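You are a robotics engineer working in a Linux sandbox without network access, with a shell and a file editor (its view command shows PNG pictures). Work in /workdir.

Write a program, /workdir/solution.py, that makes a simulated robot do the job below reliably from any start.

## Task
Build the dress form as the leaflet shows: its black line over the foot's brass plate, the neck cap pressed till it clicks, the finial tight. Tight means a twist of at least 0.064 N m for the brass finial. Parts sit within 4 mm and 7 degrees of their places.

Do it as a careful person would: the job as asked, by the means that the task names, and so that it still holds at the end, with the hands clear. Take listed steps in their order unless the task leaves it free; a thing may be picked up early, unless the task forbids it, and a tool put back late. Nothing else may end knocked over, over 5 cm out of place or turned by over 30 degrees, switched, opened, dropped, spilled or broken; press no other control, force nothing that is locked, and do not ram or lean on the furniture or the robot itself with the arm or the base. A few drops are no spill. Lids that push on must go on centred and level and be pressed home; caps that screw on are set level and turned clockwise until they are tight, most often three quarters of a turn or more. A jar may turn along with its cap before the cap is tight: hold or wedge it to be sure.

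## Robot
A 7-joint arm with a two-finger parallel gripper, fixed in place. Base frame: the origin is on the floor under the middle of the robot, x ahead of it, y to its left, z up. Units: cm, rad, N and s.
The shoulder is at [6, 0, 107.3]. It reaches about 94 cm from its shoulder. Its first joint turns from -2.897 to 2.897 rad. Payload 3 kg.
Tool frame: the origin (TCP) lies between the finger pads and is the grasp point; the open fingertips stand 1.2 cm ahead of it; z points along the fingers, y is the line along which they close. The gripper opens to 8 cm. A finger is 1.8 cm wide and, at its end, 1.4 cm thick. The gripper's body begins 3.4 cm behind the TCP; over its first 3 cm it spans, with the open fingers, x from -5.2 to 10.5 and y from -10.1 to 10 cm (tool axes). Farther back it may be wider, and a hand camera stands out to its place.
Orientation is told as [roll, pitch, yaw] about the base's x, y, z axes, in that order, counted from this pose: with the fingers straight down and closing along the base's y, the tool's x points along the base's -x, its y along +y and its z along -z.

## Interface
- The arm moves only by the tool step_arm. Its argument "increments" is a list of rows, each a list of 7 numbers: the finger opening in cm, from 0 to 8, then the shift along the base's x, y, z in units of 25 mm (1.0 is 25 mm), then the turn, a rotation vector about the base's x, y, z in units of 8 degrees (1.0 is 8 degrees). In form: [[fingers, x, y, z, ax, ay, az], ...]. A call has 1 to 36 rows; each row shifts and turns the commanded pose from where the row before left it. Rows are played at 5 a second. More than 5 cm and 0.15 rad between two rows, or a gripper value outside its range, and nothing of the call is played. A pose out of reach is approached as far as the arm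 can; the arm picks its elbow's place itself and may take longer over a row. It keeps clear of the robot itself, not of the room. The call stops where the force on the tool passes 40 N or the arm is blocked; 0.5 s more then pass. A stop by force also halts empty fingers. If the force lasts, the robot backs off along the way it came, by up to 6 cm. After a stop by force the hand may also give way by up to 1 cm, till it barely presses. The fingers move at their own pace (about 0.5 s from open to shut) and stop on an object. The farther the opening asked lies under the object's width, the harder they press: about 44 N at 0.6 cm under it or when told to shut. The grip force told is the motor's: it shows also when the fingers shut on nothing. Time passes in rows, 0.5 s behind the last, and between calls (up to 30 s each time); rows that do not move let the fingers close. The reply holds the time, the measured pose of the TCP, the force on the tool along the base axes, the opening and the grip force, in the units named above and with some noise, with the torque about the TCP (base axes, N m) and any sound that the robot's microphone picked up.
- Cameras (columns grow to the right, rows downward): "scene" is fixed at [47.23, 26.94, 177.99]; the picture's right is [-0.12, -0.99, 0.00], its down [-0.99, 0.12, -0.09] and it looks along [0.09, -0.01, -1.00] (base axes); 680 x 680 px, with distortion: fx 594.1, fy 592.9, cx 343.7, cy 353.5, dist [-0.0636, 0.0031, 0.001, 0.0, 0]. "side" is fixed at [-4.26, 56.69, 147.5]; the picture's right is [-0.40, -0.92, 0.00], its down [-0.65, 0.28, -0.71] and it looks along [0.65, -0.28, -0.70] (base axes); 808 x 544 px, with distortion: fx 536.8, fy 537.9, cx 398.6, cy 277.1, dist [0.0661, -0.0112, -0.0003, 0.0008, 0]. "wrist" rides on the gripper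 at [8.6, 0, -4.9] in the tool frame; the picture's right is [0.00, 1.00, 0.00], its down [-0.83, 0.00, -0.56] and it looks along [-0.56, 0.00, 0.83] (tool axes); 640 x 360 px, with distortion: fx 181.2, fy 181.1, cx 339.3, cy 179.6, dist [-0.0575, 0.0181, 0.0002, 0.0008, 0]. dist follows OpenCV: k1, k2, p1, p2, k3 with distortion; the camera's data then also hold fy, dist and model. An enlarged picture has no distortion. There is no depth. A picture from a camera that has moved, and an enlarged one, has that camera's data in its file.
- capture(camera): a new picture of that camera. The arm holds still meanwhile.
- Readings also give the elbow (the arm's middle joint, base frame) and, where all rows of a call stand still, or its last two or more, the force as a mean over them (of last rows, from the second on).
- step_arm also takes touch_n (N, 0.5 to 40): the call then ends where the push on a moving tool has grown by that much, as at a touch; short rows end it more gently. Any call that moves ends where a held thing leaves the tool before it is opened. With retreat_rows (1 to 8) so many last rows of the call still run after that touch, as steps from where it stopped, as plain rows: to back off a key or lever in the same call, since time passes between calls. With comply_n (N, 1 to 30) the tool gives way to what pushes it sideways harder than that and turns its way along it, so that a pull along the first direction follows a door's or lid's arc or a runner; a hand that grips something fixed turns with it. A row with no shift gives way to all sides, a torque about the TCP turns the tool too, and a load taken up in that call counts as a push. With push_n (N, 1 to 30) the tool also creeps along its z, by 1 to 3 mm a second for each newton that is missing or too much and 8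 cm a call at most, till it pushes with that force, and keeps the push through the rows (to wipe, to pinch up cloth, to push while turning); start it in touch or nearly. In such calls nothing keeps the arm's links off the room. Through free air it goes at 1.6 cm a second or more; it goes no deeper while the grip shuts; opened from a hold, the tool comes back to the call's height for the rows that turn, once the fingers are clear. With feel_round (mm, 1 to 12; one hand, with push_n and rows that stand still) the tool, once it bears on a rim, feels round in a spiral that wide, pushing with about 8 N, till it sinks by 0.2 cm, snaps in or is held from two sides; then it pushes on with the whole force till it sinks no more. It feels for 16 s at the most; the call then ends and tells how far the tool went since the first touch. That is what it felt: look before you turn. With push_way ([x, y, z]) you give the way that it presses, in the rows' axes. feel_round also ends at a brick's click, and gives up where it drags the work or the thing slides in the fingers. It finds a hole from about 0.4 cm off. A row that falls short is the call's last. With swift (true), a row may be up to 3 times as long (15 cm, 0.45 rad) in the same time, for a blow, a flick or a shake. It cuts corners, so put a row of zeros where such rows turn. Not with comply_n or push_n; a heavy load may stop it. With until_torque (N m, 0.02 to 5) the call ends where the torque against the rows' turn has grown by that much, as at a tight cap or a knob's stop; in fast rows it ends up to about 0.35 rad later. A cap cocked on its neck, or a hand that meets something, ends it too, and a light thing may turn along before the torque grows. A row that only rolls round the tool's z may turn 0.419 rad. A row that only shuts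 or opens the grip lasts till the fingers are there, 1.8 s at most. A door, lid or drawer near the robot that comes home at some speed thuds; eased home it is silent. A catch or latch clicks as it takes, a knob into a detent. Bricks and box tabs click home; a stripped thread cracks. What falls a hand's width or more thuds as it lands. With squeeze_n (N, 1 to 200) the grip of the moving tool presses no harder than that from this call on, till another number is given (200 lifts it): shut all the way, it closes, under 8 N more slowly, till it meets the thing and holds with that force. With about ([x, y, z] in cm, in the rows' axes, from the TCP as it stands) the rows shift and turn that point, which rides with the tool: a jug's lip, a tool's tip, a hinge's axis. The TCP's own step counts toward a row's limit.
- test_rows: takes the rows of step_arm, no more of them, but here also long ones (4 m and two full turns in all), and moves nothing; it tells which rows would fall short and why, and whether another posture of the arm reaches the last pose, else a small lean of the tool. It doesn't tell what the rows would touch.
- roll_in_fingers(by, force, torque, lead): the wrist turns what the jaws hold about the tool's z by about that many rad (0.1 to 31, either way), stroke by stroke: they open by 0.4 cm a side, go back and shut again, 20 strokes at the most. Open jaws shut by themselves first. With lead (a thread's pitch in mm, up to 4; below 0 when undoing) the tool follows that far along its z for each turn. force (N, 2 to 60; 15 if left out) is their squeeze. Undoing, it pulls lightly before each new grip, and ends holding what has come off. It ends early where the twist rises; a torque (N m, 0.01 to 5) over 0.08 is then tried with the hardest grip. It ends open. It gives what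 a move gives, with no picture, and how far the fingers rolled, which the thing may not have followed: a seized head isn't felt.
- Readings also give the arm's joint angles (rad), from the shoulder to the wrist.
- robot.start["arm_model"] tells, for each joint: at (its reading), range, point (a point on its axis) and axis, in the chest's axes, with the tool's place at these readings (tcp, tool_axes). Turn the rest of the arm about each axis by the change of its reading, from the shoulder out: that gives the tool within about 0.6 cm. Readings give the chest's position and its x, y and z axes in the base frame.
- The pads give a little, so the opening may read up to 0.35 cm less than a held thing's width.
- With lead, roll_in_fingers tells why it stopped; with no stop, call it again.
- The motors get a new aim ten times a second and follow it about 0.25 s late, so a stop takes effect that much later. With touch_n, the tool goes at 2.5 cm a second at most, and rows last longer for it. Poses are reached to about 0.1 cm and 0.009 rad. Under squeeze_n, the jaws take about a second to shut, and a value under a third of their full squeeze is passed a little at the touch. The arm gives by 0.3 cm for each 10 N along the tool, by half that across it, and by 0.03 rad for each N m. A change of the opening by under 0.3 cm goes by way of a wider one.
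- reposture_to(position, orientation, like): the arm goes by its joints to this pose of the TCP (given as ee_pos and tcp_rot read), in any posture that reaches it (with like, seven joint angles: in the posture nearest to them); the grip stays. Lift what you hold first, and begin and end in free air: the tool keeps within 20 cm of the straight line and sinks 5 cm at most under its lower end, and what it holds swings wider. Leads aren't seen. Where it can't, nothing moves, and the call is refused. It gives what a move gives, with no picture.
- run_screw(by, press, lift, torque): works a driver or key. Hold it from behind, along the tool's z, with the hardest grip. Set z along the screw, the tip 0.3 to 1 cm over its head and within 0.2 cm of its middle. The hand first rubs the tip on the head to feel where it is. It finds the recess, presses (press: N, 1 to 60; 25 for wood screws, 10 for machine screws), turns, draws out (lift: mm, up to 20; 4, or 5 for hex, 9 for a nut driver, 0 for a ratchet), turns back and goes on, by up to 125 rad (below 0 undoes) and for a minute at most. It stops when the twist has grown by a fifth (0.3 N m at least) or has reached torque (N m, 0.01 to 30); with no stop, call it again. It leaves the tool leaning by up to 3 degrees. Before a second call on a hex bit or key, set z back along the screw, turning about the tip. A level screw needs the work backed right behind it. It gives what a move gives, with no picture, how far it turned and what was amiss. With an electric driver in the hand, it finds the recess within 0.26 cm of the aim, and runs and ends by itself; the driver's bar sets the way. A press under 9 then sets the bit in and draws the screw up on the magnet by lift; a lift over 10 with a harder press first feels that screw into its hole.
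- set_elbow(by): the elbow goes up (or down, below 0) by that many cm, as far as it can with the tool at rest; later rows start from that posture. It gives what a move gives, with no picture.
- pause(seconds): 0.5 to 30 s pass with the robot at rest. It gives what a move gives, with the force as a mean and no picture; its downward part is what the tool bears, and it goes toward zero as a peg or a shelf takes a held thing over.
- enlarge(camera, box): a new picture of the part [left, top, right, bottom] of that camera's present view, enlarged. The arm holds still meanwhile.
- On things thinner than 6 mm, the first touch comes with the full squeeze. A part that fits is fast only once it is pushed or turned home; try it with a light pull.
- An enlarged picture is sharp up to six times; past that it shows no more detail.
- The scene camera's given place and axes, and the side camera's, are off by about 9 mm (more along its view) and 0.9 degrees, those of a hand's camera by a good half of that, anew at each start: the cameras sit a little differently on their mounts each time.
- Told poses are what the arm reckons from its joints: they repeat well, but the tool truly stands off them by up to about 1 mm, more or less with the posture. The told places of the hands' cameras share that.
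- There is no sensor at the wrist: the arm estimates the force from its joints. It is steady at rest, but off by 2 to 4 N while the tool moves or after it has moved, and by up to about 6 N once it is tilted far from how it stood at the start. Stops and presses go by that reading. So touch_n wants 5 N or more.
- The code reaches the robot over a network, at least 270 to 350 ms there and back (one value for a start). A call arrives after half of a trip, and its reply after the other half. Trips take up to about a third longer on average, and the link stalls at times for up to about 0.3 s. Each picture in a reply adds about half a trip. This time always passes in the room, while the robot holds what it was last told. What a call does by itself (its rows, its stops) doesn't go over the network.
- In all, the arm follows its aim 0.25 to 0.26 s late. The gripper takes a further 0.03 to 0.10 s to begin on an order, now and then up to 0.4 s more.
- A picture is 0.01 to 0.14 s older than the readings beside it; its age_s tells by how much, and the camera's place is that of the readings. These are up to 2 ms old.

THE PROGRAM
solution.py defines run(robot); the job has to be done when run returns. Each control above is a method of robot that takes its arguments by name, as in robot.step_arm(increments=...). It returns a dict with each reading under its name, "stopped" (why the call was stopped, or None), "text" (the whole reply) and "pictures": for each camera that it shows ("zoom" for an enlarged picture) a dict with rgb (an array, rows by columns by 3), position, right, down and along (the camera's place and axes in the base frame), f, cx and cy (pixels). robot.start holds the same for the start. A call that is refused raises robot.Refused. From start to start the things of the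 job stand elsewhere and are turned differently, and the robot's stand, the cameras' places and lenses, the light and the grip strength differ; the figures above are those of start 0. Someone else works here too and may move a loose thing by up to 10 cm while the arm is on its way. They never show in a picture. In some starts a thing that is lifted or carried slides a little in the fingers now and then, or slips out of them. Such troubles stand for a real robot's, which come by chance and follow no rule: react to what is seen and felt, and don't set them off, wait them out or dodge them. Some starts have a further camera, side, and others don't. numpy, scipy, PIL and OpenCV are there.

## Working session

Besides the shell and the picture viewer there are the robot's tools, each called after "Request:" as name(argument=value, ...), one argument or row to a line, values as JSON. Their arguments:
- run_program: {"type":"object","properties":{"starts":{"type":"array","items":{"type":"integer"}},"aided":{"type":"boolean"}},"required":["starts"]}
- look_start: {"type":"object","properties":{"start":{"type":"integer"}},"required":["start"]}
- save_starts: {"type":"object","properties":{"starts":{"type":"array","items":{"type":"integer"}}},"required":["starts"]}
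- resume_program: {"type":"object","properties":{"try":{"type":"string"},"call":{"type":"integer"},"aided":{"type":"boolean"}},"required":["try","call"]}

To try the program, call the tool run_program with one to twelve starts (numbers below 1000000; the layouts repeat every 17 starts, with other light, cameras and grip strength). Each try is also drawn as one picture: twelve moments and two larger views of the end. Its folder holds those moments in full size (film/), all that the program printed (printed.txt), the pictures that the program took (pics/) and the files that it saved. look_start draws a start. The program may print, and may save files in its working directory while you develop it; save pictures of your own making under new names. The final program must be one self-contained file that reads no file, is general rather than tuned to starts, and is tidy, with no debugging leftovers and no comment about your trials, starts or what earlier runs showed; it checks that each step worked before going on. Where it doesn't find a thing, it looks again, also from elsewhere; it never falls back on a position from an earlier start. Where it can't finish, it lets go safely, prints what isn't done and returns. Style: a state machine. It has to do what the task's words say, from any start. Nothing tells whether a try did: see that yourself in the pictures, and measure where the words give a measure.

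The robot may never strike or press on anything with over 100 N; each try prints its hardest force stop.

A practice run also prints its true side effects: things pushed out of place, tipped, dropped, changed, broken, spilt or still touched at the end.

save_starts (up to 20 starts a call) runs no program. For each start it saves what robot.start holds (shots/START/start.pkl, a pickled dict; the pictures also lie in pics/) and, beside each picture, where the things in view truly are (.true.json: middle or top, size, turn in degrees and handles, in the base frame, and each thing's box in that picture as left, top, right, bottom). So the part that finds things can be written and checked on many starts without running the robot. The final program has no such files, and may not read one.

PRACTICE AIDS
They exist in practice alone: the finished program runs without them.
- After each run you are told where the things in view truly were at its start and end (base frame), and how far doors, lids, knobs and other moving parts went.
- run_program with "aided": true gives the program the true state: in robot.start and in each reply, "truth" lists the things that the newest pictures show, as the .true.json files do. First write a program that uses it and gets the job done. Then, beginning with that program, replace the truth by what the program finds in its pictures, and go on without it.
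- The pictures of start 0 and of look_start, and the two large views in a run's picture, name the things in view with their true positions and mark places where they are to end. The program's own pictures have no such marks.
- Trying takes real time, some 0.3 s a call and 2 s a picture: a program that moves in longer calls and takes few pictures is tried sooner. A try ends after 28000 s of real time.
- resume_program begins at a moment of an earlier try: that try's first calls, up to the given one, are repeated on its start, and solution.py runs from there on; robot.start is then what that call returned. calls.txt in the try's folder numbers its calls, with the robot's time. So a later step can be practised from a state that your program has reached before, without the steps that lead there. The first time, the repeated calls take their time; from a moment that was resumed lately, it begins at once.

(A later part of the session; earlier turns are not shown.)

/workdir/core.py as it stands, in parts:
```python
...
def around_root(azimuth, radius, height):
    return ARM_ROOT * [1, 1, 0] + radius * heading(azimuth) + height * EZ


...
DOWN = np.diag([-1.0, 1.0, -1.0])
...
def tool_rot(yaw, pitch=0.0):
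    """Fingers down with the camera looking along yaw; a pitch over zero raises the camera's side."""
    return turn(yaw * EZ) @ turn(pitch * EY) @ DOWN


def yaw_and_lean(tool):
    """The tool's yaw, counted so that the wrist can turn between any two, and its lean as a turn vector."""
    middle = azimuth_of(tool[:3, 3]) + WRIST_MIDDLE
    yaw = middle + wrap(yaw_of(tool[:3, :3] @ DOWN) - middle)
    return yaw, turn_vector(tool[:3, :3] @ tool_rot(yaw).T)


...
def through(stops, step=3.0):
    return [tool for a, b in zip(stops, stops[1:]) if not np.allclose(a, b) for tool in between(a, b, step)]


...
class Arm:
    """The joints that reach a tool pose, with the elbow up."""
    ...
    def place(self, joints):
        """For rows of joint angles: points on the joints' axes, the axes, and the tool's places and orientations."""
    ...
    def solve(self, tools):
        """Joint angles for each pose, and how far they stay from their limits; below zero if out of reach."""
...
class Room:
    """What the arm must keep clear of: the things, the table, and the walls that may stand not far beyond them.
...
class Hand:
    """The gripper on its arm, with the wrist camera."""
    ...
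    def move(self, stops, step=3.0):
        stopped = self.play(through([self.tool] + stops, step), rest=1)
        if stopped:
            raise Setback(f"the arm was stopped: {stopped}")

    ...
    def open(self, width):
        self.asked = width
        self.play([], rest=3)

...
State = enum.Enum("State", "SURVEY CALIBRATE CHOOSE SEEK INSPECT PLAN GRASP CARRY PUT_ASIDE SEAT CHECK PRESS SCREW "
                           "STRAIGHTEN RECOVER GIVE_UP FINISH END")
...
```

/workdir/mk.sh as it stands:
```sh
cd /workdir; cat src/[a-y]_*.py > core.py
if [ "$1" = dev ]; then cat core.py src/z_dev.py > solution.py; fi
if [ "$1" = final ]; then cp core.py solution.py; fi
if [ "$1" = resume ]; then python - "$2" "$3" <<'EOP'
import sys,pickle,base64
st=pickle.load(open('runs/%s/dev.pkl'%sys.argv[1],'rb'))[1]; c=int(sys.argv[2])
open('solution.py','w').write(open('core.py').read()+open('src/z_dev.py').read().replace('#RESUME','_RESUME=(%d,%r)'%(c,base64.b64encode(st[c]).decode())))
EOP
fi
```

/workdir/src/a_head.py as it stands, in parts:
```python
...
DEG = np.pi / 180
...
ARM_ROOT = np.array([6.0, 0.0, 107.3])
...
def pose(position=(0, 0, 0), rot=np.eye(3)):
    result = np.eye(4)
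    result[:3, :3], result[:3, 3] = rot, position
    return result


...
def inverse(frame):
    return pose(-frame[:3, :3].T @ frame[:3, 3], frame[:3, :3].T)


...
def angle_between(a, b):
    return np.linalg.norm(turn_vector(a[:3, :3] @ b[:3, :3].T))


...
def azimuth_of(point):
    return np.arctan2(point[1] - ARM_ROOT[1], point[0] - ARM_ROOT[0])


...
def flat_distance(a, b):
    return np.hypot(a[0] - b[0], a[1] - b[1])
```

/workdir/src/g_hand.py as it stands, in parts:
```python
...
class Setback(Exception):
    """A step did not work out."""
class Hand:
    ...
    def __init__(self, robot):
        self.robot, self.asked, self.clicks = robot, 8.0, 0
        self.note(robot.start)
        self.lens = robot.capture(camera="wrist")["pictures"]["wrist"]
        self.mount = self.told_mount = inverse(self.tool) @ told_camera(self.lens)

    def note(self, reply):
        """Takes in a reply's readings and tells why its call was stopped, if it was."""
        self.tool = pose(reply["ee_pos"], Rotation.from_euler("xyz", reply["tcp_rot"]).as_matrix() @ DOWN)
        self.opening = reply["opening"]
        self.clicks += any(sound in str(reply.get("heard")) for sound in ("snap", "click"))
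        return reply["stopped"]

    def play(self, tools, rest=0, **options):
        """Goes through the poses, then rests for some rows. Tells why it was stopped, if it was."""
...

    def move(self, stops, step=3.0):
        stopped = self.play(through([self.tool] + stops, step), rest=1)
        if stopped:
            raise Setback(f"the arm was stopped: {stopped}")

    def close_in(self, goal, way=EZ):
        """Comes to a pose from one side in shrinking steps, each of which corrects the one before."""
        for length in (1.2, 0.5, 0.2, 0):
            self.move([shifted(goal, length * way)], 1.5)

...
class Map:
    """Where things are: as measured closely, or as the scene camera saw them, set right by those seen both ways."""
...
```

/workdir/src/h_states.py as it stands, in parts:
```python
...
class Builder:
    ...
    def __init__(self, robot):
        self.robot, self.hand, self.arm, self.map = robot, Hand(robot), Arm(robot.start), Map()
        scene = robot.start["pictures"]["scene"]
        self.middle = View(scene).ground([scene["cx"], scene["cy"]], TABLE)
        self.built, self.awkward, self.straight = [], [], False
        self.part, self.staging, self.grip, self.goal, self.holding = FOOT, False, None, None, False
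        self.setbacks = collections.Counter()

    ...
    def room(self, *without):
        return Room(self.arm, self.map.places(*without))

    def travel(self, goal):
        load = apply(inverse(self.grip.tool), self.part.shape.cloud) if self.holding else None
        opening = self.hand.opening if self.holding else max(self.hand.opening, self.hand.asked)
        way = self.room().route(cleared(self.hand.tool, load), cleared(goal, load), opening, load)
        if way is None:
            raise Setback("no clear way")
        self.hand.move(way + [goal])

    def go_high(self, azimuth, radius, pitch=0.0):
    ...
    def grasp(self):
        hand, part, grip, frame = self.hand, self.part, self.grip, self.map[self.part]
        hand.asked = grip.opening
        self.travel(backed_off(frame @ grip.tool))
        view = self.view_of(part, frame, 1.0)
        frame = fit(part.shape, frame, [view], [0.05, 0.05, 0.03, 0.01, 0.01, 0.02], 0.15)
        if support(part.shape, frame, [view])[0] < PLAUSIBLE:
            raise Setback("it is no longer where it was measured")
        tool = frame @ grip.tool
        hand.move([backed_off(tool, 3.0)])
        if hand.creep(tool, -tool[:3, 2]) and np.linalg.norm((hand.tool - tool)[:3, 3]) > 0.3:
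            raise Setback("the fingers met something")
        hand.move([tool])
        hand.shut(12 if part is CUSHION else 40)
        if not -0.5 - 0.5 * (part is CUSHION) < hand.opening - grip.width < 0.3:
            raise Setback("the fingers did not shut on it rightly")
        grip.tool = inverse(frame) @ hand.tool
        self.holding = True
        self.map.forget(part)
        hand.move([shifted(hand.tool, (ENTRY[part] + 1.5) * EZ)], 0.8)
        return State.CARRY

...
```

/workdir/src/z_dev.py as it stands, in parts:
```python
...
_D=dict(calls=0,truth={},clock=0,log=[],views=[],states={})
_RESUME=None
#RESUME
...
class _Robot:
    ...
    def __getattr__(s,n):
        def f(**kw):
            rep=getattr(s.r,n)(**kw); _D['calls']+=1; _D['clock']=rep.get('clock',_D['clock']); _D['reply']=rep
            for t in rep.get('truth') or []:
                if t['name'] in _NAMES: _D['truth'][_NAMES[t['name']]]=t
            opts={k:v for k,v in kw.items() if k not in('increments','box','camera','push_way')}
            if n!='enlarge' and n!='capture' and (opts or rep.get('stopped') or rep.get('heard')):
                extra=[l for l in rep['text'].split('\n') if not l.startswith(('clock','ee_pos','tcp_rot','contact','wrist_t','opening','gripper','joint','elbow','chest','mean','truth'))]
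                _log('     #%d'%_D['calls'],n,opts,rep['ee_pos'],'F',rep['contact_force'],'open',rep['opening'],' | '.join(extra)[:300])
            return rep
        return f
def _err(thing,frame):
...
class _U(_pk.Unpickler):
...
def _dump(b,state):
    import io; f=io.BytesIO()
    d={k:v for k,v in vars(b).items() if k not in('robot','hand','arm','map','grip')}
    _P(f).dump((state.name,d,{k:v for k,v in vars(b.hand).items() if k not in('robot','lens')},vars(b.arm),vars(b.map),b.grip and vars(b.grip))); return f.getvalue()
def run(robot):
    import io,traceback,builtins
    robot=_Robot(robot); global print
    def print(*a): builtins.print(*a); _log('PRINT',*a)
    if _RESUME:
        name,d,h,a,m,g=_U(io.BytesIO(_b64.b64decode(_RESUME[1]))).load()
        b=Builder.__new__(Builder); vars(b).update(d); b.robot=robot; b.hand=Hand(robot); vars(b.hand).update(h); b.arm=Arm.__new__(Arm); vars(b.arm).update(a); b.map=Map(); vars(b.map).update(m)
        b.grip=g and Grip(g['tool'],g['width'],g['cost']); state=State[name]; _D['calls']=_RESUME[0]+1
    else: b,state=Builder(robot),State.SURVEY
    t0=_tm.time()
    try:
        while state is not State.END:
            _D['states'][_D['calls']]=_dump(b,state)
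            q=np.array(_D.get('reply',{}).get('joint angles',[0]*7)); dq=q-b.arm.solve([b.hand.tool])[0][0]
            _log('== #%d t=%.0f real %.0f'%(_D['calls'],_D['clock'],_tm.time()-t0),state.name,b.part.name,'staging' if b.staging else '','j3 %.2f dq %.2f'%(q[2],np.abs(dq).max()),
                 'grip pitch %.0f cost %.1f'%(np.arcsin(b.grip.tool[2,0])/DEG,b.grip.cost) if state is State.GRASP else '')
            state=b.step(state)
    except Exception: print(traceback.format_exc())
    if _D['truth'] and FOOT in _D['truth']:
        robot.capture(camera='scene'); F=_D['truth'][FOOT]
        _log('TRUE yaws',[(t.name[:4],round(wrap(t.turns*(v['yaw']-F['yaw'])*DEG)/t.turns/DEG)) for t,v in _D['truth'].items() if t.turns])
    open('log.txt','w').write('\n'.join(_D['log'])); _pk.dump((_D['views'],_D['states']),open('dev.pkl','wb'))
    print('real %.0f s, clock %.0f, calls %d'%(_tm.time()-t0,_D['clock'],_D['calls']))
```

```bash
cd /workdir && head -90 runs/012_start7/log.txt | cut -c1-220
```

```text
== #1 t=0 real 0 SURVEY foot  j3 0.00 dq 2.49 
   located foot [63.18 29.72 73.81] tilt 1 err [ 0.08 -0.59 -0.21] yaw -0.6 tilt 1.0/0
   located pin cushion [38.08 24.41 74.19] tilt 5 err [ 0.51 -0.49  0.21] yaw 0.0 tilt 4.8/0
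   located post in its holder [47.44 40.82 74.68] tilt 0 err [ 0.21 -0.67 -0.23] yaw 0.0 tilt 0.3/0
   located oval plate [24.16 48.94 74.17] tilt 1 err [ 0.33 -0.67 -0.58] yaw 0.8 tilt 1.3/0
   located hip section [82.77 17.06 74.21] tilt 0 err [ 0.08 -0.7  -0.63] yaw 0.3 tilt 0.3/0
   located waist section [56.   43.1  74.36] tilt 1 err [ 0.15 -0.64 -0.48] yaw 0.8 tilt 0.6/0
   located bust section [79.49  1.01 74.3 ] tilt 1 err [ 0.09 -0.43 -0.54] yaw -0.7 tilt 0.6/0
   located shoulder section [34.74 40.57 74.15] tilt 0 err [ 0.3  -0.64 -0.67] yaw -0.0 tilt 0.3/0
   located neck cap [56.1  14.9  74.35] tilt 2 err [ 0.12 -0.37  0.4 ] yaw 0.0 tilt 1.8/0
   located finial [66.93  1.41 74.41] tilt 1 err [ 0.15 -0.38 -0.5 ] yaw 0.0 tilt 0.6/0
== #12 t=8 real 35 CALIBRATE foot  j3 0.00 dq 2.39 
   recognise foot 0.87 [0.87] moved [-0.41 -0.03  0.85] err [-0.33 -0.6   0.65] yaw -1.1 tilt 0.4/0 cpu 0.3
   calib [ 0.03 -0.13  0.58] [ 0.12  0.39 -0.19] [0.73 0.67] err [-0.39 -0.19 -0.01] yaw 66.5 tilt 0.0/0
   calib [ 0.01 -0.04  0.93] [-0.21  0.43 -0.2 ] [0.75 0.66 0.69] err [0.04 0.06 0.  ] yaw 43.4 tilt 0.1/0
   calib [ 0.07 -0.03  0.91] [-0.16  0.37 -0.32] [0.88 0.78 0.8  0.78] err [0.01 0.04 0.02] yaw -0.1 tilt 0.1/0
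   calib [0.05 0.01 0.91] [-0.13  0.41 -0.2 ] [0.88 0.76 0.78 0.78 0.83] err [-0.01  0.06  0.05] yaw -0.1 tilt 0.1/0
   calib [0.06 0.01 0.9 ] [-0.13  0.4  -0.24] [0.88 0.76 0.78 0.78 0.83 0.86] err [-0.01  0.06  0.04] yaw -0.0 tilt 0.1/0
   calib [0.05 0.03 0.9 ] [-0.1   0.42 -0.23] [0.88 0.76 0.78 0.77 0.84 0.87 0.81] err [-0.02  0.06  0.03] yaw -0.1 tilt 0.1/0
== #26 t=64 real 85 CHOOSE foot  j3 0.00 dq 2.05 
== #26 t=64 real 85 INSPECT pin cushion  j3 0.00 dq 2.05 
   recognise pin cushion 0.83 [0.83] moved [-0.45 -0.11 -0.23] err [ 0.04  0.04 -0.02] yaw 0.0 tilt 0.1/0 cpu 0.1
   recognise pin cushion 0.83 [0.86 0.81] moved [-0.04  0.    0.01] err [ 0.01  0.05 -0.01] yaw 0.0 tilt 0.3/0 cpu 0.2
== #30 t=76 real 94 PLAN pin cushion  j3 0.00 dq 2.85 
== #30 t=76 real 95 GRASP pin cushion  j3 0.00 dq 2.85 grip pitch -0 cost 0.0
   fit grasp pin cushion [0.88] moved [ 0.01 -0.   -0.01] -0.0 err [ 0.01  0.04 -0.02] yaw 0.0 tilt 0.3/0
     #34 step_arm {'touch_n': 6} [37.51, 24.98, 75.43] F [0.7, -0.4, 1.0] open 8.01 
   creep from [-0.03 -0.1   2.93] to [0.   0.04 0.08] turn [-0.16 -0.31  0.03]
     #36 step_arm {'squeeze_n': 12} [37.51, 24.92, 75.39] F [0.5, -1.3, 1.1] open 5.54 
== #37 t=92 real 107 CARRY pin cushion  j3 -2.11 dq 2.12 
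   in_hand 0.81 shift [-0.03 -0.01 -0.01] turn [0.01 0.69 0.01] err [-0.04  0.04 -0.08] yaw 0.0 tilt 0.3/0
== #39 t=96 real 114 SEAT pin cushion  j3 -2.12 dq 2.38 
   in_hand 0.81 shift [ 0.  0. -0.] turn [-0.    0.03 -0.01] err [-0.01  0.1  -0.13] yaw 0.0 tilt 0.1/1
   fit seat foot [0.69] moved [ 0.02 -0.01 -0.01] 0.2 err [-0.    0.05  0.03] yaw 0.1 tilt 0.1/0
     #47 step_arm {'touch_n': 6} [63.08, 30.33, 77.76] F [0.0, -0.9, 1.5] open 5.54 stopped in row 5: the force on the tool changed by as much as was asked; the commanded pose now lies on the row's line, as far along as 
   creep from [-0.08  0.01  1.13] to [0.03 0.   0.4 ] turn [0.26 0.16 0.  ]
== #49 t=109 real 131 CHECK pin cushion  j3 -2.10 dq 2.25 
   recognise pin cushion 0.83 [0.83] moved [-0.08 -0.03  0.1 ] err [-0.02  0.02  0.06] yaw 0.0 tilt 1.1/0 cpu 0.1
   recognise pin cushion 0.84 [0.86 0.82] moved [ 0.09  0.05 -0.08] err [ 0.05  0.06 -0.02] yaw 0.0 tilt 0.2/0 cpu 0.2
== #53 t=116 real 139 CHOOSE pin cushion  j3 0.00 dq 1.88 
== #53 t=116 real 139 INSPECT post  j3 0.00 dq 1.88 
   recognise post 0.80 [0.8] moved [0.01 0.07 0.12] err [-0.07  0.14 -0.11] yaw -0.2 tilt 0.4/0 cpu 0.2
   recognise post 0.75 [0.8  0.71] moved [ 0.02 -0.04  0.12] err [-0.04  0.07  0.01] yaw -1.5 tilt 0.1/0 cpu 0.3
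== #57 t=124 real 147 PLAN post  j3 0.00 dq 2.36 
== #57 t=124 real 147 GRASP post  j3 0.00 dq 2.36 grip pitch -0 cost 0.0
   fit grasp post [0.77] moved [-0.04 -0.03  0.01] 0.0 err [-0.06  0.04  0.02] yaw -1.5 tilt 0.2/0
     #61 step_arm {'touch_n': 6} [47.2, 41.49, 84.04] F [0.1, 0.5, 0.5] open 3.47 
   creep from [ 0.06 -0.01  3.04] to [ 0.03 -0.02 -0.02] turn [-0.05  0.14 -0.26]
     #63 step_arm {'squeeze_n': 40} [47.18, 41.49, 84.04] F [0.0, 0.4, 0.5] open 0.84 
== #64 t=141 real 164 CARRY post  j3 -1.81 dq 1.97 
   in_hand 0.79 shift [-0.05 -0.01  0.05] turn [ 0.06  0.13 -0.09] err [-0.03  0.1  -0.03] yaw 0.5 tilt 0.1/0
== #66 t=147 real 176 SEAT post  j3 -2.12 dq 2.35 
   in_hand 0.75 shift [ 0.08 -0.   -0.09] turn [ 0.07 -0.39 -0.27] err [-0.03  0.06  0.03] yaw 1.0 tilt 0.4/0
   fit seat foot [0.73] moved [-0.02 -0.03 -0.  ] -0.3 err [-0.03  0.01  0.03] yaw -0.2 tilt 0.1/0
     #74 step_arm {'touch_n': 6} [63.07, 30.31, 83.92] F [0.3, -0.2, 1.8] open 0.84 stopped in row 18: the force on the tool changed by as much as was asked; the commanded pose now lies on the row's line, as far along as
   creep from [-0.01  0.06  4.36] to [-0.02 -0.01  0.51] turn [-0.07 -0.06 -0.16]
== #76 t=163 real 202 CHECK post  j3 -2.04 dq 2.23 
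   recognise post 0.69 [0.69] moved [ 0.11 -0.06  0.03] err [-0.07  0.04  0.06] yaw 1.9 tilt 1.9/0 cpu 3.5
   recognise post 0.71 [0.73 0.69] moved [-0.08  0.03 -0.09] err [ 0.01 -0.01 -0.02] yaw -2.7 tilt 0.2/0 cpu 0.4
== #80 t=172 real 217 CHOOSE post  j3 0.00 dq 2.14 
== #80 t=172 real 217 INSPECT oval plate  j3 0.00 dq 2.14 
   recognise oval plate 0.88 [0.88] moved [ 0.11 -0.06  0.58] err [-0.    0.08  0.01] yaw 0.3 tilt 0.2/0 cpu 0.1
   recognise oval plate 0.87 [0.87 0.86] moved [-0.01  0.01  0.01] err [-0.01  0.09  0.02] yaw 0.4 tilt 0.2/0 cpu 0.2
== #84 t=180 real 254 PLAN oval plate  j3 0.00 dq 2.50 
== #84 t=180 real 254 GRASP oval plate  j3 0.00 dq 2.50 grip pitch -0 cost 0.0
   fit grasp oval plate [0.86] moved [-0.03  0.01 -0.  ] -0.1 err [-0.04  0.09  0.01] yaw 0.3 tilt 0.2/0
PRINT oval plate, grasp: row 1 steps farther than a row can; nothing moved
== #87 t=184 real 259 RECOVER oval plate  j3 -1.57 dq 1.92 
== #89 t=187 real 262 CHOOSE oval plate  j3 -1.49 dq 1.65 
== #89 t=187 real 262 INSPECT oval plate  j3 -1.49 dq 1.65 
   recognise oval plate 0.88 [0.88] moved [-0.03  0.03 -0.02] err [-0.04  0.11 -0.01] yaw 0.4 tilt 0.2/0 cpu 0.1
   recognise oval plate 0.83 [0.81 0.86] moved [-0.02  0.    0.03] err [-0.05  0.1   0.02] yaw 0.6 tilt 0.7/0 cpu 0.3
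== #93 t=193 real 270 PLAN oval plate  j3 0.00 dq 2.38 
== #93 t=193 real 270 GRASP oval plate  j3 0.00 dq 2.38 grip pitch -0 cost 0.0
   fit grasp oval plate [0.83] moved [-0.02 -0.02 -0.  ] 0.1 err [-0.08  0.08  0.02] yaw 0.7 tilt 0.4/0
PRINT oval plate, grasp: row 1 steps farther than a row can; nothing moved
== #96 t=198 real 275 RECOVER oval plate  j3 -1.59 dq 1.99 
== #98 t=201 real 277 CHOOSE oval plate  j3 -1.53 dq 1.77 
== #98 t=201 real 277 INSPECT oval plate  j3 -1.53 dq 1.77 
   recognise oval plate 0.86 [0.86] moved [ 0.01 -0.02  0.01] err [-0.07  0.08  0.03] yaw -0.1 tilt 0.6/0 cpu 0.1
   recognise oval plate 0.84 [0.84 0.85] moved [-0.   -0.   -0.01] err [-0.07  0.08  0.01] yaw 0.2 tilt 0.4/0 cpu 0.2
== #102 t=205 real 284 PLAN oval plate  j3 0.00 dq 2.33 
== #102 t=205 real 284 GRASP oval plate  j3 0.00 dq 2.33 grip pitch -0 cost 0.0
   fit grasp oval plate [0.86] moved [-0.01 -0.    0.  ] 0.2 err [-0.07  0.08  0.01] yaw 0.4 tilt 0.3/0
PRINT oval plate, grasp: row 1 steps farther than a row can; nothing moved
== #105 t=209 real 289 RECOVER oval plate  j3 -1.57 dq 1.78 
== #107 t=212 real 291 CHOOSE oval plate  j3 -1.52 dq 1.72 
== #107 t=212 real 291 INSPECT oval plate  j3 -1.52 dq 1.72 
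   recognise oval plate 0.86 [0.86] moved [-0.03 -0.02 -0.01] err [-0.1   0.06  0.01] yaw 0.0 tilt 0.7/0 cpu 0.1
   recognise oval plate 0.80 [0.78 0.82] moved [ 0.03 -0.    0.06] err [-0.08  0.05  0.06] yaw 0.4 tilt 0.3/0 cpu 0.2
```

```bash
cd /workdir && python - <<'EOF'
s=open('src/z_dev.py').read()
s=s.replace("            return rep\n        return f","            if 'joint angles' in rep: _D['q']=rep['joint angles']; _D.setdefault('qs',[]).append((_D['calls'],rep['ee_pos'],rep['tcp_rot'],rep['joint angles'],rep['elbow'],rep['text']))\n            return rep\n        return f")
s=s.replace("q=np.array(_D.get('reply',{}).get('joint angles',[0]*7))","q=np.array(_D.get('q',[0]*7))")
s=s.replace("_pk.dump((_D['views'],_D['states']),","_pk.dump((_D['views'],_D['states'],_D.get('qs')),")
s=s.replace("while state is not State.END:","while state is not State.END and _D['calls']<_LIMIT:").replace("_RESUME=None","_RESUME=None; _LIMIT=40")
open('src/z_dev.py','w').write(s)
EOF
sh mk.sh dev
```

```text
(no output)
```

Request:
run_program(
  starts=[7],
  aided=true,
)

```text
start 7: the program ran to its end; ended at 110 s after 50 calls; force stops 0; side effects: none; picture: runs/013_start7/film.png
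truly, at the start (base frame, cm): dress form foot middle [63.1, 30.3, 75.2], turned 158.0 degrees; pin cushion middle [37.5, 24.9, 74.9], turned 14.0 degrees; turned post middle [47.2, 41.5, 79.6], turned -45.0 degrees; oval plate middle [23.8, 49.6, 76.2], turned 28.0 degrees; hip section middle [82.7, 17.9, 78.2], turned -3.0 degrees; waist section middle [55.8, 43.7, 78.1], turned 139.0 degrees; bust section middle [79.0, 1.3, 77.9], turned -70.0 degrees; shoulder section middle [34.4, 41.3, 78.1], turned -168.0 degrees; neck cap middle [56.0, 15.3, 75.1], turned -58.0 degrees; brass finial middle [66.8, 1.8, 76.2], turned -135.0 degrees; dress form parts board middle [41.5, 47.2, 75.2], turned -45.0 degrees
truly, at the end (base frame, cm): dress form foot middle [63.1, 30.3, 75.2], turned 158.0 degrees; pin cushion middle [63.0, 30.3, 77.3], turned -53.0 degrees; turned post middle [47.2, 41.5, 79.6], turned -45.0 degrees; oval plate middle [23.8, 49.6, 76.2], turned 28.0 degrees; hip section middle [82.7, 17.9, 78.2], turned -3.0 degrees; waist section middle [55.8, 43.7, 78.1], turned 139.0 degrees; bust section middle [79.0, 1.3, 77.9], turned -70.0 degrees; shoulder section middle [34.4, 41.3, 78.1], turned -168.0 degrees; neck cap middle [56.0, 15.3, 75.1], turned -58.0 degrees; brass finial middle [66.8, 1.8, 76.2], turned -135.0 degrees; dress form leaflet middle [79.2, 47.7, 87.3], turned -42.0 degrees; dress form parts board middle [79.3, 9.3, 74.4], turned -45.0 degrees; dress form parts board middle [41.5, 47.2, 75.2], turned -45.0 degrees
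real 126 s, clock 110, calls 50
```

```bash
cd /workdir && cat > qs.py <<'EOF'
import sys
from data import *
np.set_printoptions(precision=2,suppress=True,linewidth=200)
arm=Arm(pickle.load(open('shots/7/start.pkl','rb')))
qs=pickle.load(open('runs/%s/dev.pkl'%sys.argv[1],'rb'))[2]
a,b=int(sys.argv[2]),int(sys.argv[3])
for c,p,r,q,e,t in qs:
    if a<=c<=b:
        T=pose(p,Rotation.from_euler('xyz',r).as_matrix()@DOWN); m=arm.solve([T])[0]; y,l=yaw_and_lean(T)
        print(c,'az %.0f r %.0f z %.0f yaw %.0f lean %.0f'%(azimuth_of(p)/DEG,flat_distance(p,ARM_ROOT),p[2],(y-azimuth_of(p))/DEG,np.linalg.norm(l)/DEG),np.array(q),'elbow off',np.array(e)-arm.place(m)[0][0,3], 'j7 off %.2f'%(q[6]-m[0,6]))
EOF
python qs.py 013_start7 0 50
```

```text
2 az 30 r 38 z 112 yaw -30 lean 0 [ 0.52 -0.56  0.01  2.49  0.    1.21  0.53] elbow off [-0.1   0.12  0.03] j7 off -0.01
3 az -75 r 35 z 119 yaw -0 lean 0 [-0.38 -0.89 -0.63  2.36 -0.47  1.57  0.49] elbow off [-17.19  -9.49  -4.84] j7 off 0.49
13 az 28 r 45 z 119 yaw -0 lean 0 [ 0.62 -0.37 -0.12  2.15 -0.04  1.36  0.04] elbow off [ 0.77 -1.37 -0.06] j7 off 0.04
15 az 27 r 52 z 97 yaw 3 lean 30 [ 0.72 -0.02 -0.2   2.62  0.26  0.02 -0.27] elbow off [ 0.13 -0.16  0.03] j7 off 0.03
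17 az 25 r 64 z 86 yaw 80 lean 15 [ 0.42  0.54 -0.02  1.9   0.43  0.71 -1.76] elbow off [-0.19  0.41  0.02] j7 off -0.02
19 az 27 r 67 z 86 yaw 153 lean 15 [ 0.36  0.77  0.11  1.45  0.04  1.16 -2.72] elbow off [ 0.64 -1.23 -0.02] j7 off 0.04
21 az 33 r 63 z 96 yaw -78 lean 15 [ 1.35  0.47 -0.79  1.91  0.09  0.84  1.35] elbow off [-4.91  6.75 -1.33] j7 off -0.28
23 az 26 r 64 z 86 yaw -116 lean 12 [ 0.96  0.61 -0.57  1.91  0.77  0.75  1.48] elbow off [-3.47  7.56 -1.44] j7 off -0.27
25 az 30 r 63 z 86 yaw -45 lean 15 [ 1.14  0.57 -0.59  2.06  0.25  0.44  0.69] elbow off [-5.09  7.67 -1.46] j7 off -0.44
27 az 41 r 39 z 86 yaw -57 lean 15 [ 2.44  0.2  -1.62  2.84 -0.17  0.2   1.26] elbow off [-5.39  5.08 -0.68] j7 off -0.45
29 az 37 r 38 z 85 yaw 23 lean 15 [ 2.88  0.01 -2.06  2.85  1.04  0.08 -1.26] elbow off [-0.31  0.33  0.04] j7 off -0.03
31 az 38 r 40 z 80 yaw 52 lean 0 [ 2.79 -0.39 -2.3   2.63 -0.89  0.37 -0.28] elbow off [ 6.44 -9.51 -1.82] j7 off 0.65
33 az 38 r 40 z 78 yaw 52 lean 0 [ 2.81 -0.46 -2.34  2.61 -1.02  0.38 -0.18] elbow off [  7.15 -11.    -2.35] j7 off 0.74
34 az 38 r 40 z 75 yaw 52 lean 1 [ 2.6  -0.76 -2.19  2.52 -1.41  0.6   0.05] elbow off [  9.85 -19.57  -6.68] j7 off 1.01
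35 az 38 r 40 z 75 yaw 52 lean 0 [ 2.58 -0.79 -2.17  2.52 -1.42  0.63  0.04] elbow off [ 10.   -20.05  -7.18] j7 off 0.98
36 az 38 r 40 z 75 yaw 52 lean 0 [ 2.58 -0.79 -2.17  2.52 -1.42  0.63  0.04] elbow off [ 10.01 -20.04  -7.19] j7 off 0.98
37 az 38 r 40 z 77 yaw 52 lean 0 [ 2.52 -0.75 -2.11  2.55 -1.36  0.64  0.01] elbow off [ 10.19 -19.47  -7.1 ] j7 off 0.94
39 az 28 r 70 z 85 yaw -5 lean 1 [ 2.85 -1.09 -2.11  1.54 -1.    1.1   0.58] elbow off [  6.76 -14.23  -7.36] j7 off 0.51
42 az 28 r 65 z 81 yaw -5 lean 1 [ 2.76 -1.05 -2.13  1.76 -1.07  0.98  0.67] elbow off [  7.29 -16.62  -8.06] j7 off 0.60
43 az 28 r 65 z 80 yaw -5 lean 1 [ 2.77 -1.08 -2.15  1.75 -1.08  0.98  0.67] elbow off [  7.14 -16.71  -8.15] j7 off 0.60
44 az 28 r 65 z 79 yaw -4 lean 1 [ 2.78 -1.08 -2.15  1.74 -1.1   0.96  0.68] elbow off [  6.91 -16.79  -8.1 ] j7 off 0.61
45 az 28 r 65 z 79 yaw -5 lean 1 [ 2.78 -1.09 -2.16  1.74 -1.1   0.96  0.68] elbow off [  6.98 -16.66  -8.11] j7 off 0.61
46 az 28 r 65 z 78 yaw -5 lean 1 [ 2.78 -1.09 -2.16  1.74 -1.11  0.95  0.68] elbow off [  6.95 -16.82  -8.15] j7 off 0.61
47 az 28 r 65 z 78 yaw -5 lean 1 [ 2.76 -1.15 -2.13  1.73 -1.16  0.99  0.7 ] elbow off [  6.98 -17.52  -8.99] j7 off 0.63
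48 az 28 r 65 z 78 yaw -5 lean 1 [ 2.76 -1.15 -2.13  1.73 -1.16  0.99  0.7 ] elbow off [  6.98 -17.52  -8.99] j7 off 0.63
49 az 28 r 65 z 82 yaw -5 lean 1 [ 2.72 -1.08 -2.06  1.76 -1.1   1.04  0.68] elbow off [  7.69 -17.36  -9.17] j7 off 0.61
```

```bash
cd /workdir && cat > exp7.py <<'EOF'
import time
np.set_printoptions(precision=2,suppress=True,linewidth=200)
def run(robot):
    h=Hand(robot); arm=Arm(robot.start)
    last={}
    note=h.note
    def n2(r): last['r']=r; return note(r)
    h.note=n2
    def show(tag,t0):
        r=last['r']; m=arm.solve([h.tool])[0]; q=np.array(r['joint angles'])
        extra=[l for l in r['text'].split('\n') if not l.startswith(('clock','ee_pos','tcp_rot','contact','wrist_t','opening','gripper','joint','elbow','chest','mean','truth'))]
        print(tag,'t',r['clock'],'real %.1f'%(time.time()-t0),r['ee_pos'],r['tcp_rot'],'dq',q-m[0],'elbow off',np.array(r['elbow'])-arm.place(m)[0][0,3],extra)
    def go(az,r,z,yaw,pitch=0):
        t=time.time(); h.move([pose(around_root(az*DEG,r,z),tool_rot((az+yaw)*DEG,pitch*DEG))]); show('move',t)
    def elbow():
        t=time.time()
        try: h.note(robot.set_elbow(by=15)); show('  elbow',t)
        except robot.Refused as e: print('refused',e)
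    def repo(T=None):
        t=time.time(); T=h.tool if T is None else T
        try:
            h.note(robot.reposture_to(position=T[:3,3].tolist(),orientation=Rotation.from_matrix(T[:3,:3]@DOWN).as_euler('xyz').tolist(),like=arm.solve([T])[0][0].tolist())); show('  repo',t)
        except robot.Refused as e: print('refused',e)
    go(30,38,112,-30); go(-75,35,119,0); elbow(); go(28,45,119,0); repo()
    go(27,64,95,153,-15); elbow(); go(27,63,96,-78,-15); elbow(); go(27,63,96,153,-15); repo(); go(27,63,96,-78,-15); repo()
    go(38,39,90,-57,-15); elbow(); go(38,39,90,80); repo(); go(38,39,86,52); go(38,39,84,52); go(20,70,95,-5);  repo()
    repo(pose(around_root(70*DEG,50,95),tool_rot(190*DEG))); repo(pose(around_root(10*DEG,75,95),tool_rot(-40*DEG)))
    go(10,75,93,-50); go(10,75,91,-50); go(10,75,89,-50)
EOF
cat core.py exp7.py > solution.py
```

```text
(no output)
```

Request:
run_program(
  starts=[7],
  aided=true,
)

```text
start 7: the program ran to its end; ended at 85 s after 27 calls; force stops 0; side effects: none; picture: runs/014_start7/film.png
truly, at the start (base frame, cm): dress form foot middle [63.1, 30.3, 75.2], turned 158.0 degrees; pin cushion middle [37.5, 24.9, 74.9], turned 14.0 degrees; turned post middle [47.2, 41.5, 79.6], turned -45.0 degrees; oval plate middle [23.8, 49.6, 76.2], turned 28.0 degrees; hip section middle [82.7, 17.9, 78.2], turned -3.0 degrees; waist section middle [55.8, 43.7, 78.1], turned 139.0 degrees; bust section middle [79.0, 1.3, 77.9], turned -70.0 degrees; shoulder section middle [34.4, 41.3, 78.1], turned -168.0 degrees; neck cap middle [56.0, 15.3, 75.1], turned -58.0 degrees; brass finial middle [66.8, 1.8, 76.2], turned -135.0 degrees; dress form parts board middle [41.5, 47.2, 75.2], turned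 -45.0 degrees
truly, at the end (base frame, cm): dress form foot middle [63.1, 30.3, 75.2], turned 158.0 degrees; pin cushion middle [37.5, 24.9, 74.9], turned 14.0 degrees; turned post middle [47.2, 41.5, 79.6], turned -45.0 degrees; oval plate middle [23.8, 49.6, 76.2], turned 28.0 degrees; hip section middle [82.7, 17.9, 78.2], turned -3.0 degrees; waist section middle [55.8, 43.7, 78.1], turned 139.0 degrees; bust section middle [79.0, 1.3, 77.9], turned -70.0 degrees; shoulder section middle [34.4, 41.3, 78.1], turned -168.0 degrees; neck cap middle [56.0, 15.3, 75.1], turned -58.0 degrees; brass finial middle [66.8, 1.8, 76.2], turned -135.0 degrees; dress form parts board middle [79.3, 9.3, 74.4], turned -45.0 degrees; dress form leaflet middle [79.2, 47.7, 87.3], turned -42.0 degrees
.04] [0.002, -0.258, -3.14] dq [-0.12  0.    0.15  0.   -0.07 -0.    0.05] elbow off [ 0.68 -1.4  -0.09] []
  repo t 42.8 real 1.4 [62.02, 28.72, 96.06] [0.002, -0.258, 3.14] dq [-0.04  0.    0.05 -0.   -0.02 -0.    0.02] elbow off [ 0.2  -0.48  0.02] []
move t 50.5 real 4.6 [61.99, 28.76, 96.05] [0.002, -0.265, -0.887] dq [ 0.64  0.09 -0.69  0.01  0.36 -0.04 -0.24] elbow off [-3.63  6.2  -1.01] []
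  repo t 52.7 real 2.2 [62.0, 28.75, 96.05] [0.0, -0.27, -0.885] dq [ 0.01 -0.   -0.01  0.    0.   -0.   -0.  ] elbow off [-0.03  0.06  0.01] []
move t 55.7 real 2.1 [36.69, 24.01, 89.93] [0.007, -0.257, -0.335] dq [-0.08 -0.    0.08  0.    0.03 -0.01 -0.02] elbow off [-0.32  0.32 -0.01] []
  elbow t 56.9 real 1.5 [36.71, 24.02, 89.93] [0.007, -0.257, -0.335] dq [-0.08  0.    0.08  0.    0.03 -0.01 -0.02] elbow off [-0.23  0.3  -0.01] ['out of reach, approached as far as the arm can: row 1']
move t 61.7 real 2.9 [36.73, 24.02, 90.0] [-0.002, 0.002, 2.063] dq [ 0.28 -0.   -0.29 -0.   -0.08  0.    0.06] elbow off [ 0.86 -1.12 -0.04] []
  repo t 63.3 real 1.9 [36.72, 24.03, 90.03] [-0.002, 0.002, 2.061] dq [-0.01  0.    0.01 -0.    0.    0.   -0.  ] elbow off [-0.    0.01 -0.05] []
move t 65.1 real 1.3 [36.73, 24.01, 85.98] [0.002, -0.004, 1.574] dq [-0.04  0.    0.04 -0.    0.   -0.   -0.  ] elbow off [ 0.    0.05 -0.01] []
move t 66.4 real 0.7 [36.72, 24.02, 83.95] [0.002, 0.005, 1.567] dq [-0.04  0.    0.04 -0.   -0.01 -0.    0.01] elbow off [ 0.07 -0.11  0.04] []
move t 70.2 real 2.4 [71.84, 23.95, 95.05] [-0.003, -0.002, 0.26] dq [ 0.14  0.01 -0.17 -0.    0.11  0.   -0.06] elbow off [-0.61  1.87 -0.11] []
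  repo t 71.6 real 1.6 [71.82, 24.0, 95.03] [-0.005, -0.002, 0.264] dq [ 0. -0.  0. -0. -0. -0.  0.] elbow off [-0.04 -0.06  0.  ] []
  repo t 75.6 real 2.2 [23.06, 46.96, 95.0] [-0.002, -0.004, -2.963] dq [-0.12  0.    0.12  0.   -0.01 -0.    0.01] elbow off [ 0.13 -0.01  0.01] []
  repo t 80.6 real 4.0 [79.87, 13.02, 95.0] [0.001, 0.005, -0.698] dq [ 0.01  0.   -0.02  0.    0.01 -0.   -0.01] elbow off [-0.01  0.16 -0.05] []
move t 81.9 real 0.9 [79.84, 13.03, 92.96] [-0.002, -0.005, -0.695] dq [ 0.01 -0.   -0.02  0.    0.02 -0.   -0.01] elbow off [-0.08  0.26  0.03] []
move t 83.1 real 1.6 [79.9, 13.07, 91.05] [0.003, -0.001, -0.702] dq [ 0.01 -0.   -0.02 -0.    0.02 -0.   -0.01] elbow off [-0.05  0.21  0.03] []
move t 84.4 real 0.8 [79.83, 12.92, 89.01] [-0.002, 0.004, -0.701] dq [ 0.01 -0.   -0.02  0.    0.02 -0.   -0.01] elbow off [-0.09  0.2   0.01] []
```

```bash
cd /workdir && head -11 runs/014_start7/printed.txt
```

```text
move t 2.1 real 1.3 [38.92, 18.98, 112.02] [0.0, -0.002, 0.0] dq [-0.01 -0.    0.    0.    0.    0.   -0.  ] elbow off [-0.01  0.04  0.02] []
move t 7.9 real 4.5 [14.99, -33.77, 118.95] [0.005, -0.002, -1.307] dq [ 0.93 -0.23 -0.63 -0.03 -0.48  0.15  0.5 ] elbow off [-17.56  -9.55  -5.03] []
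  elbow t 9.8 real 1.8 [15.03, -33.76, 118.92] [0.004, 0.0, -1.305] dq [ 0.27 -0.02 -0.2  -0.   -0.13  0.01  0.13] elbow off [-5.07 -1.64 -0.34] ['out of reach, approached as far as the arm can: row 1']
move t 16.5 real 4.0 [45.75, 21.09, 118.95] [-0.002, 0.001, 0.485] dq [-0.66 -0.07  0.55 -0.01  0.22  0.03 -0.19] elbow off [-3.01  6.82 -0.8 ] []
  repo t 18.6 real 2.3 [45.79, 21.07, 118.92] [-0.002, 0.004, 0.482] dq [-0. -0.  0.  0.  0. -0.  0.] elbow off [-0.09 -0.02 -0.04] []
move t 23.8 real 3.8 [62.97, 29.11, 94.98] [-0.005, -0.262, -3.138] dq [-0.02  0.    0.02  0.   -0.01 -0.    0.01] elbow off [ 0.08 -0.28  0.06] []
  elbow t 25.0 real 1.6 [62.97, 29.1, 95.01] [-0.005, -0.262, -3.14] dq [-0.02 -0.    0.02 -0.   -0.01 -0.    0.01] elbow off [ 0.09 -0.27  0.04] ['out of reach, approached as far as the arm can: row 1']
move t 32.7 real 4.7 [61.97, 28.4, 95.96] [0.005, -0.267, -0.89] dq [ 0.69  0.11 -0.75  0.01  0.41 -0.04 -0.26] elbow off [-3.96  6.85 -1.2 ] []
  elbow t 34.0 real 1.8 [61.99, 28.39, 95.97] [0.004, -0.267, -0.888] dq [ 0.57  0.07 -0.61  0.01  0.3  -0.04 -0.2 ] elbow off [-3.06  5.23 -0.69] ['out of reach, approached as far as the arm can: row 1']
move t 41.6 real 4.6 [62.01, 28.75, 96.04] [0.002, -0.258, -3.14] dq [-0.12  0.    0.15  0.   -0.07 -0.    0.05] elbow off [ 0.68 -1.4  -0.09] []
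  repo t 42.8 real 1.4 [62.02, 28.72, 96.06] [0.002, -0.258, 3.14] dq [-0.04  0.    0.05 -0.   -0.02 -0.    0.02] elbow off [ 0.2  -0.48  0.02] []
```

```bash
cd /workdir && python - <<'EOF'
s=open('src/g_hand.py').read()
s=s.replace("self.robot, self.asked, self.clicks = robot, 8.0, 0","self.robot, self.arm, self.asked, self.clicks = robot, Arm(robot.start), 8.0, 0")
s=s.replace('''        self.opening = reply["opening"]
''','''        self.opening, self.joints = reply["opening"], np.array(reply["joint angles"])
''')
old=s[s.index("    def move(self, stops"):s.index("    def close_in(")]
new='''    def go(self, tools):
        stopped = self.play(tools, rest=1)
        if stopped:
            raise Setback(f"the arm was stopped: {stopped}")
        if tools and (np.linalg.norm((self.tool - tools[-1])[:3, 3]) > 1 or angle_between(self.tool, tools[-1]) > 0.06):
            raise Setback("the arm fell short")

    def move(self, stops, step=3.0):
        self.go(through([self.tool] + stops, step))

    def cruise(self, stops):
        """Goes a long way through free air in legs; after each, an elbow that has strayed is set upright again."""
        tools = through([self.tool] + stops)
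        for first in range(0, len(tools), 15):
            self.go(tools[first:first + 15])
            upright_joints = self.arm.solve([self.tool])[0][0]
            if np.abs(self.joints - upright_joints).max() > 0.25:
                angles = Rotation.from_matrix(self.tool[:3, :3] @ DOWN).as_euler("xyz")
                if self.note(self.robot.reposture_to(position=self.tool[:3, 3].tolist(), orientation=angles.tolist(),
                                                     like=upright_joints.tolist())):
                    raise Setback("the arm was stopped while it set its elbow")

'''
s=s.replace(old,new)
open('src/g_hand.py','w').write(s)
s=open('src/h_states.py').read()
s=s.replace("self.robot, self.hand, self.arm, self.map = robot, Hand(robot), Arm(robot.start), Map()","self.robot, self.hand, self.map = robot, Hand(robot), Map()")
s=s.replace("Room(self.arm,","Room(self.hand.arm,")
s=s.replace('''        self.hand.move(way + [goal])
''','''        self.hand.cruise(way)
        if not np.allclose(way[-1], goal):
            self.hand.move([goal])
''')
s=s.replace('''        grip.tool = inverse(frame) @ hand.tool
''','')
open('src/h_states.py','w').write(s)
s=open('src/z_dev.py').read()
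s=s.replace("_LIMIT=40","_LIMIT=4000").replace("b.arm.solve","b.hand.arm.solve").replace("if k not in('robot','lens')},vars(b.arm)","if k not in('robot','lens','arm')},vars(b.hand.arm)").replace("b.arm=Arm.__new__(Arm); vars(b.arm).update(a)","vars(b.hand.arm).update(a)")
s=s.replace("opts={k:v for k,v in kw.items() if k not in('increments','box','camera','push_way')}","opts={k:v for k,v in kw.items() if k not in('increments','box','camera','push_way','position','orientation','like')}")
open('src/z_dev.py','w').write(s)
EOF
sh mk.sh dev
```

```text
(no output)
```

Request:
run_program(
  starts=[7],
  aided=true,
)

```text
start 7: the program ran to its end; ended at 652 s after 362 calls; force stops 0; side effects: form cap is still touched; picture: runs/015_start7/film.png
truly, at the start (base frame, cm): dress form foot middle [63.1, 30.3, 75.2], turned 158.0 degrees; pin cushion middle [37.5, 24.9, 74.9], turned 14.0 degrees; turned post middle [47.2, 41.5, 79.6], turned -45.0 degrees; oval plate middle [23.8, 49.6, 76.2], turned 28.0 degrees; hip section middle [82.7, 17.9, 78.2], turned -3.0 degrees; waist section middle [55.8, 43.7, 78.1], turned 139.0 degrees; bust section middle [79.0, 1.3, 77.9], turned -70.0 degrees; shoulder section middle [34.4, 41.3, 78.1], turned -168.0 degrees; neck cap middle [56.0, 15.3, 75.1], turned -58.0 degrees; brass finial middle [66.8, 1.8, 76.2], turned -135.0 degrees; dress form parts board middle [41.5, 47.2, 75.2], turned -45.0 degrees
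truly, at the end (base frame, cm): dress form foot middle [63.1, 30.3, 75.2], turned 158.0 degrees; pin cushion middle [63.1, 30.3, 77.3], turned -174.0 degrees; turned post middle [63.1, 30.3, 79.5], turned -23.0 degrees; oval plate middle [63.1, 30.3, 84.0], turned 155.0 degrees; hip section middle [63.1, 30.1, 86.9], turned 156.0 degrees; waist section middle [63.2, 30.2, 91.6], turned 155.0 degrees; bust section middle [63.4, 30.6, 96.0], turned 156.0 degrees; shoulder section middle [37.1, 15.9, 115.1], turned -4.0 degrees; neck cap middle [37.1, 16.1, 118.7], turned -48.0 degrees; brass finial middle [66.8, 1.8, 76.2], turned -135.0 degrees
neck cap, press: the arm fell short
neck cap, seat: the form is not where it was measured
neck cap, seat: the form is not where it was measured
neck cap, seat: the form is not where it was measured
neck cap, seat: the form is not where it was measured
neck cap, seat: the form is not where it was measured
neck cap, seat: the form is not where it was measured
neck cap, seat: the form is not where it was measured
neck cap, seat: the form is not where it was measured
neck cap, seat: the form is not where it was measured
Not done: neck cap, finial, turning the black line over the brass plate
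real 776 s, clock 651, calls 362
```

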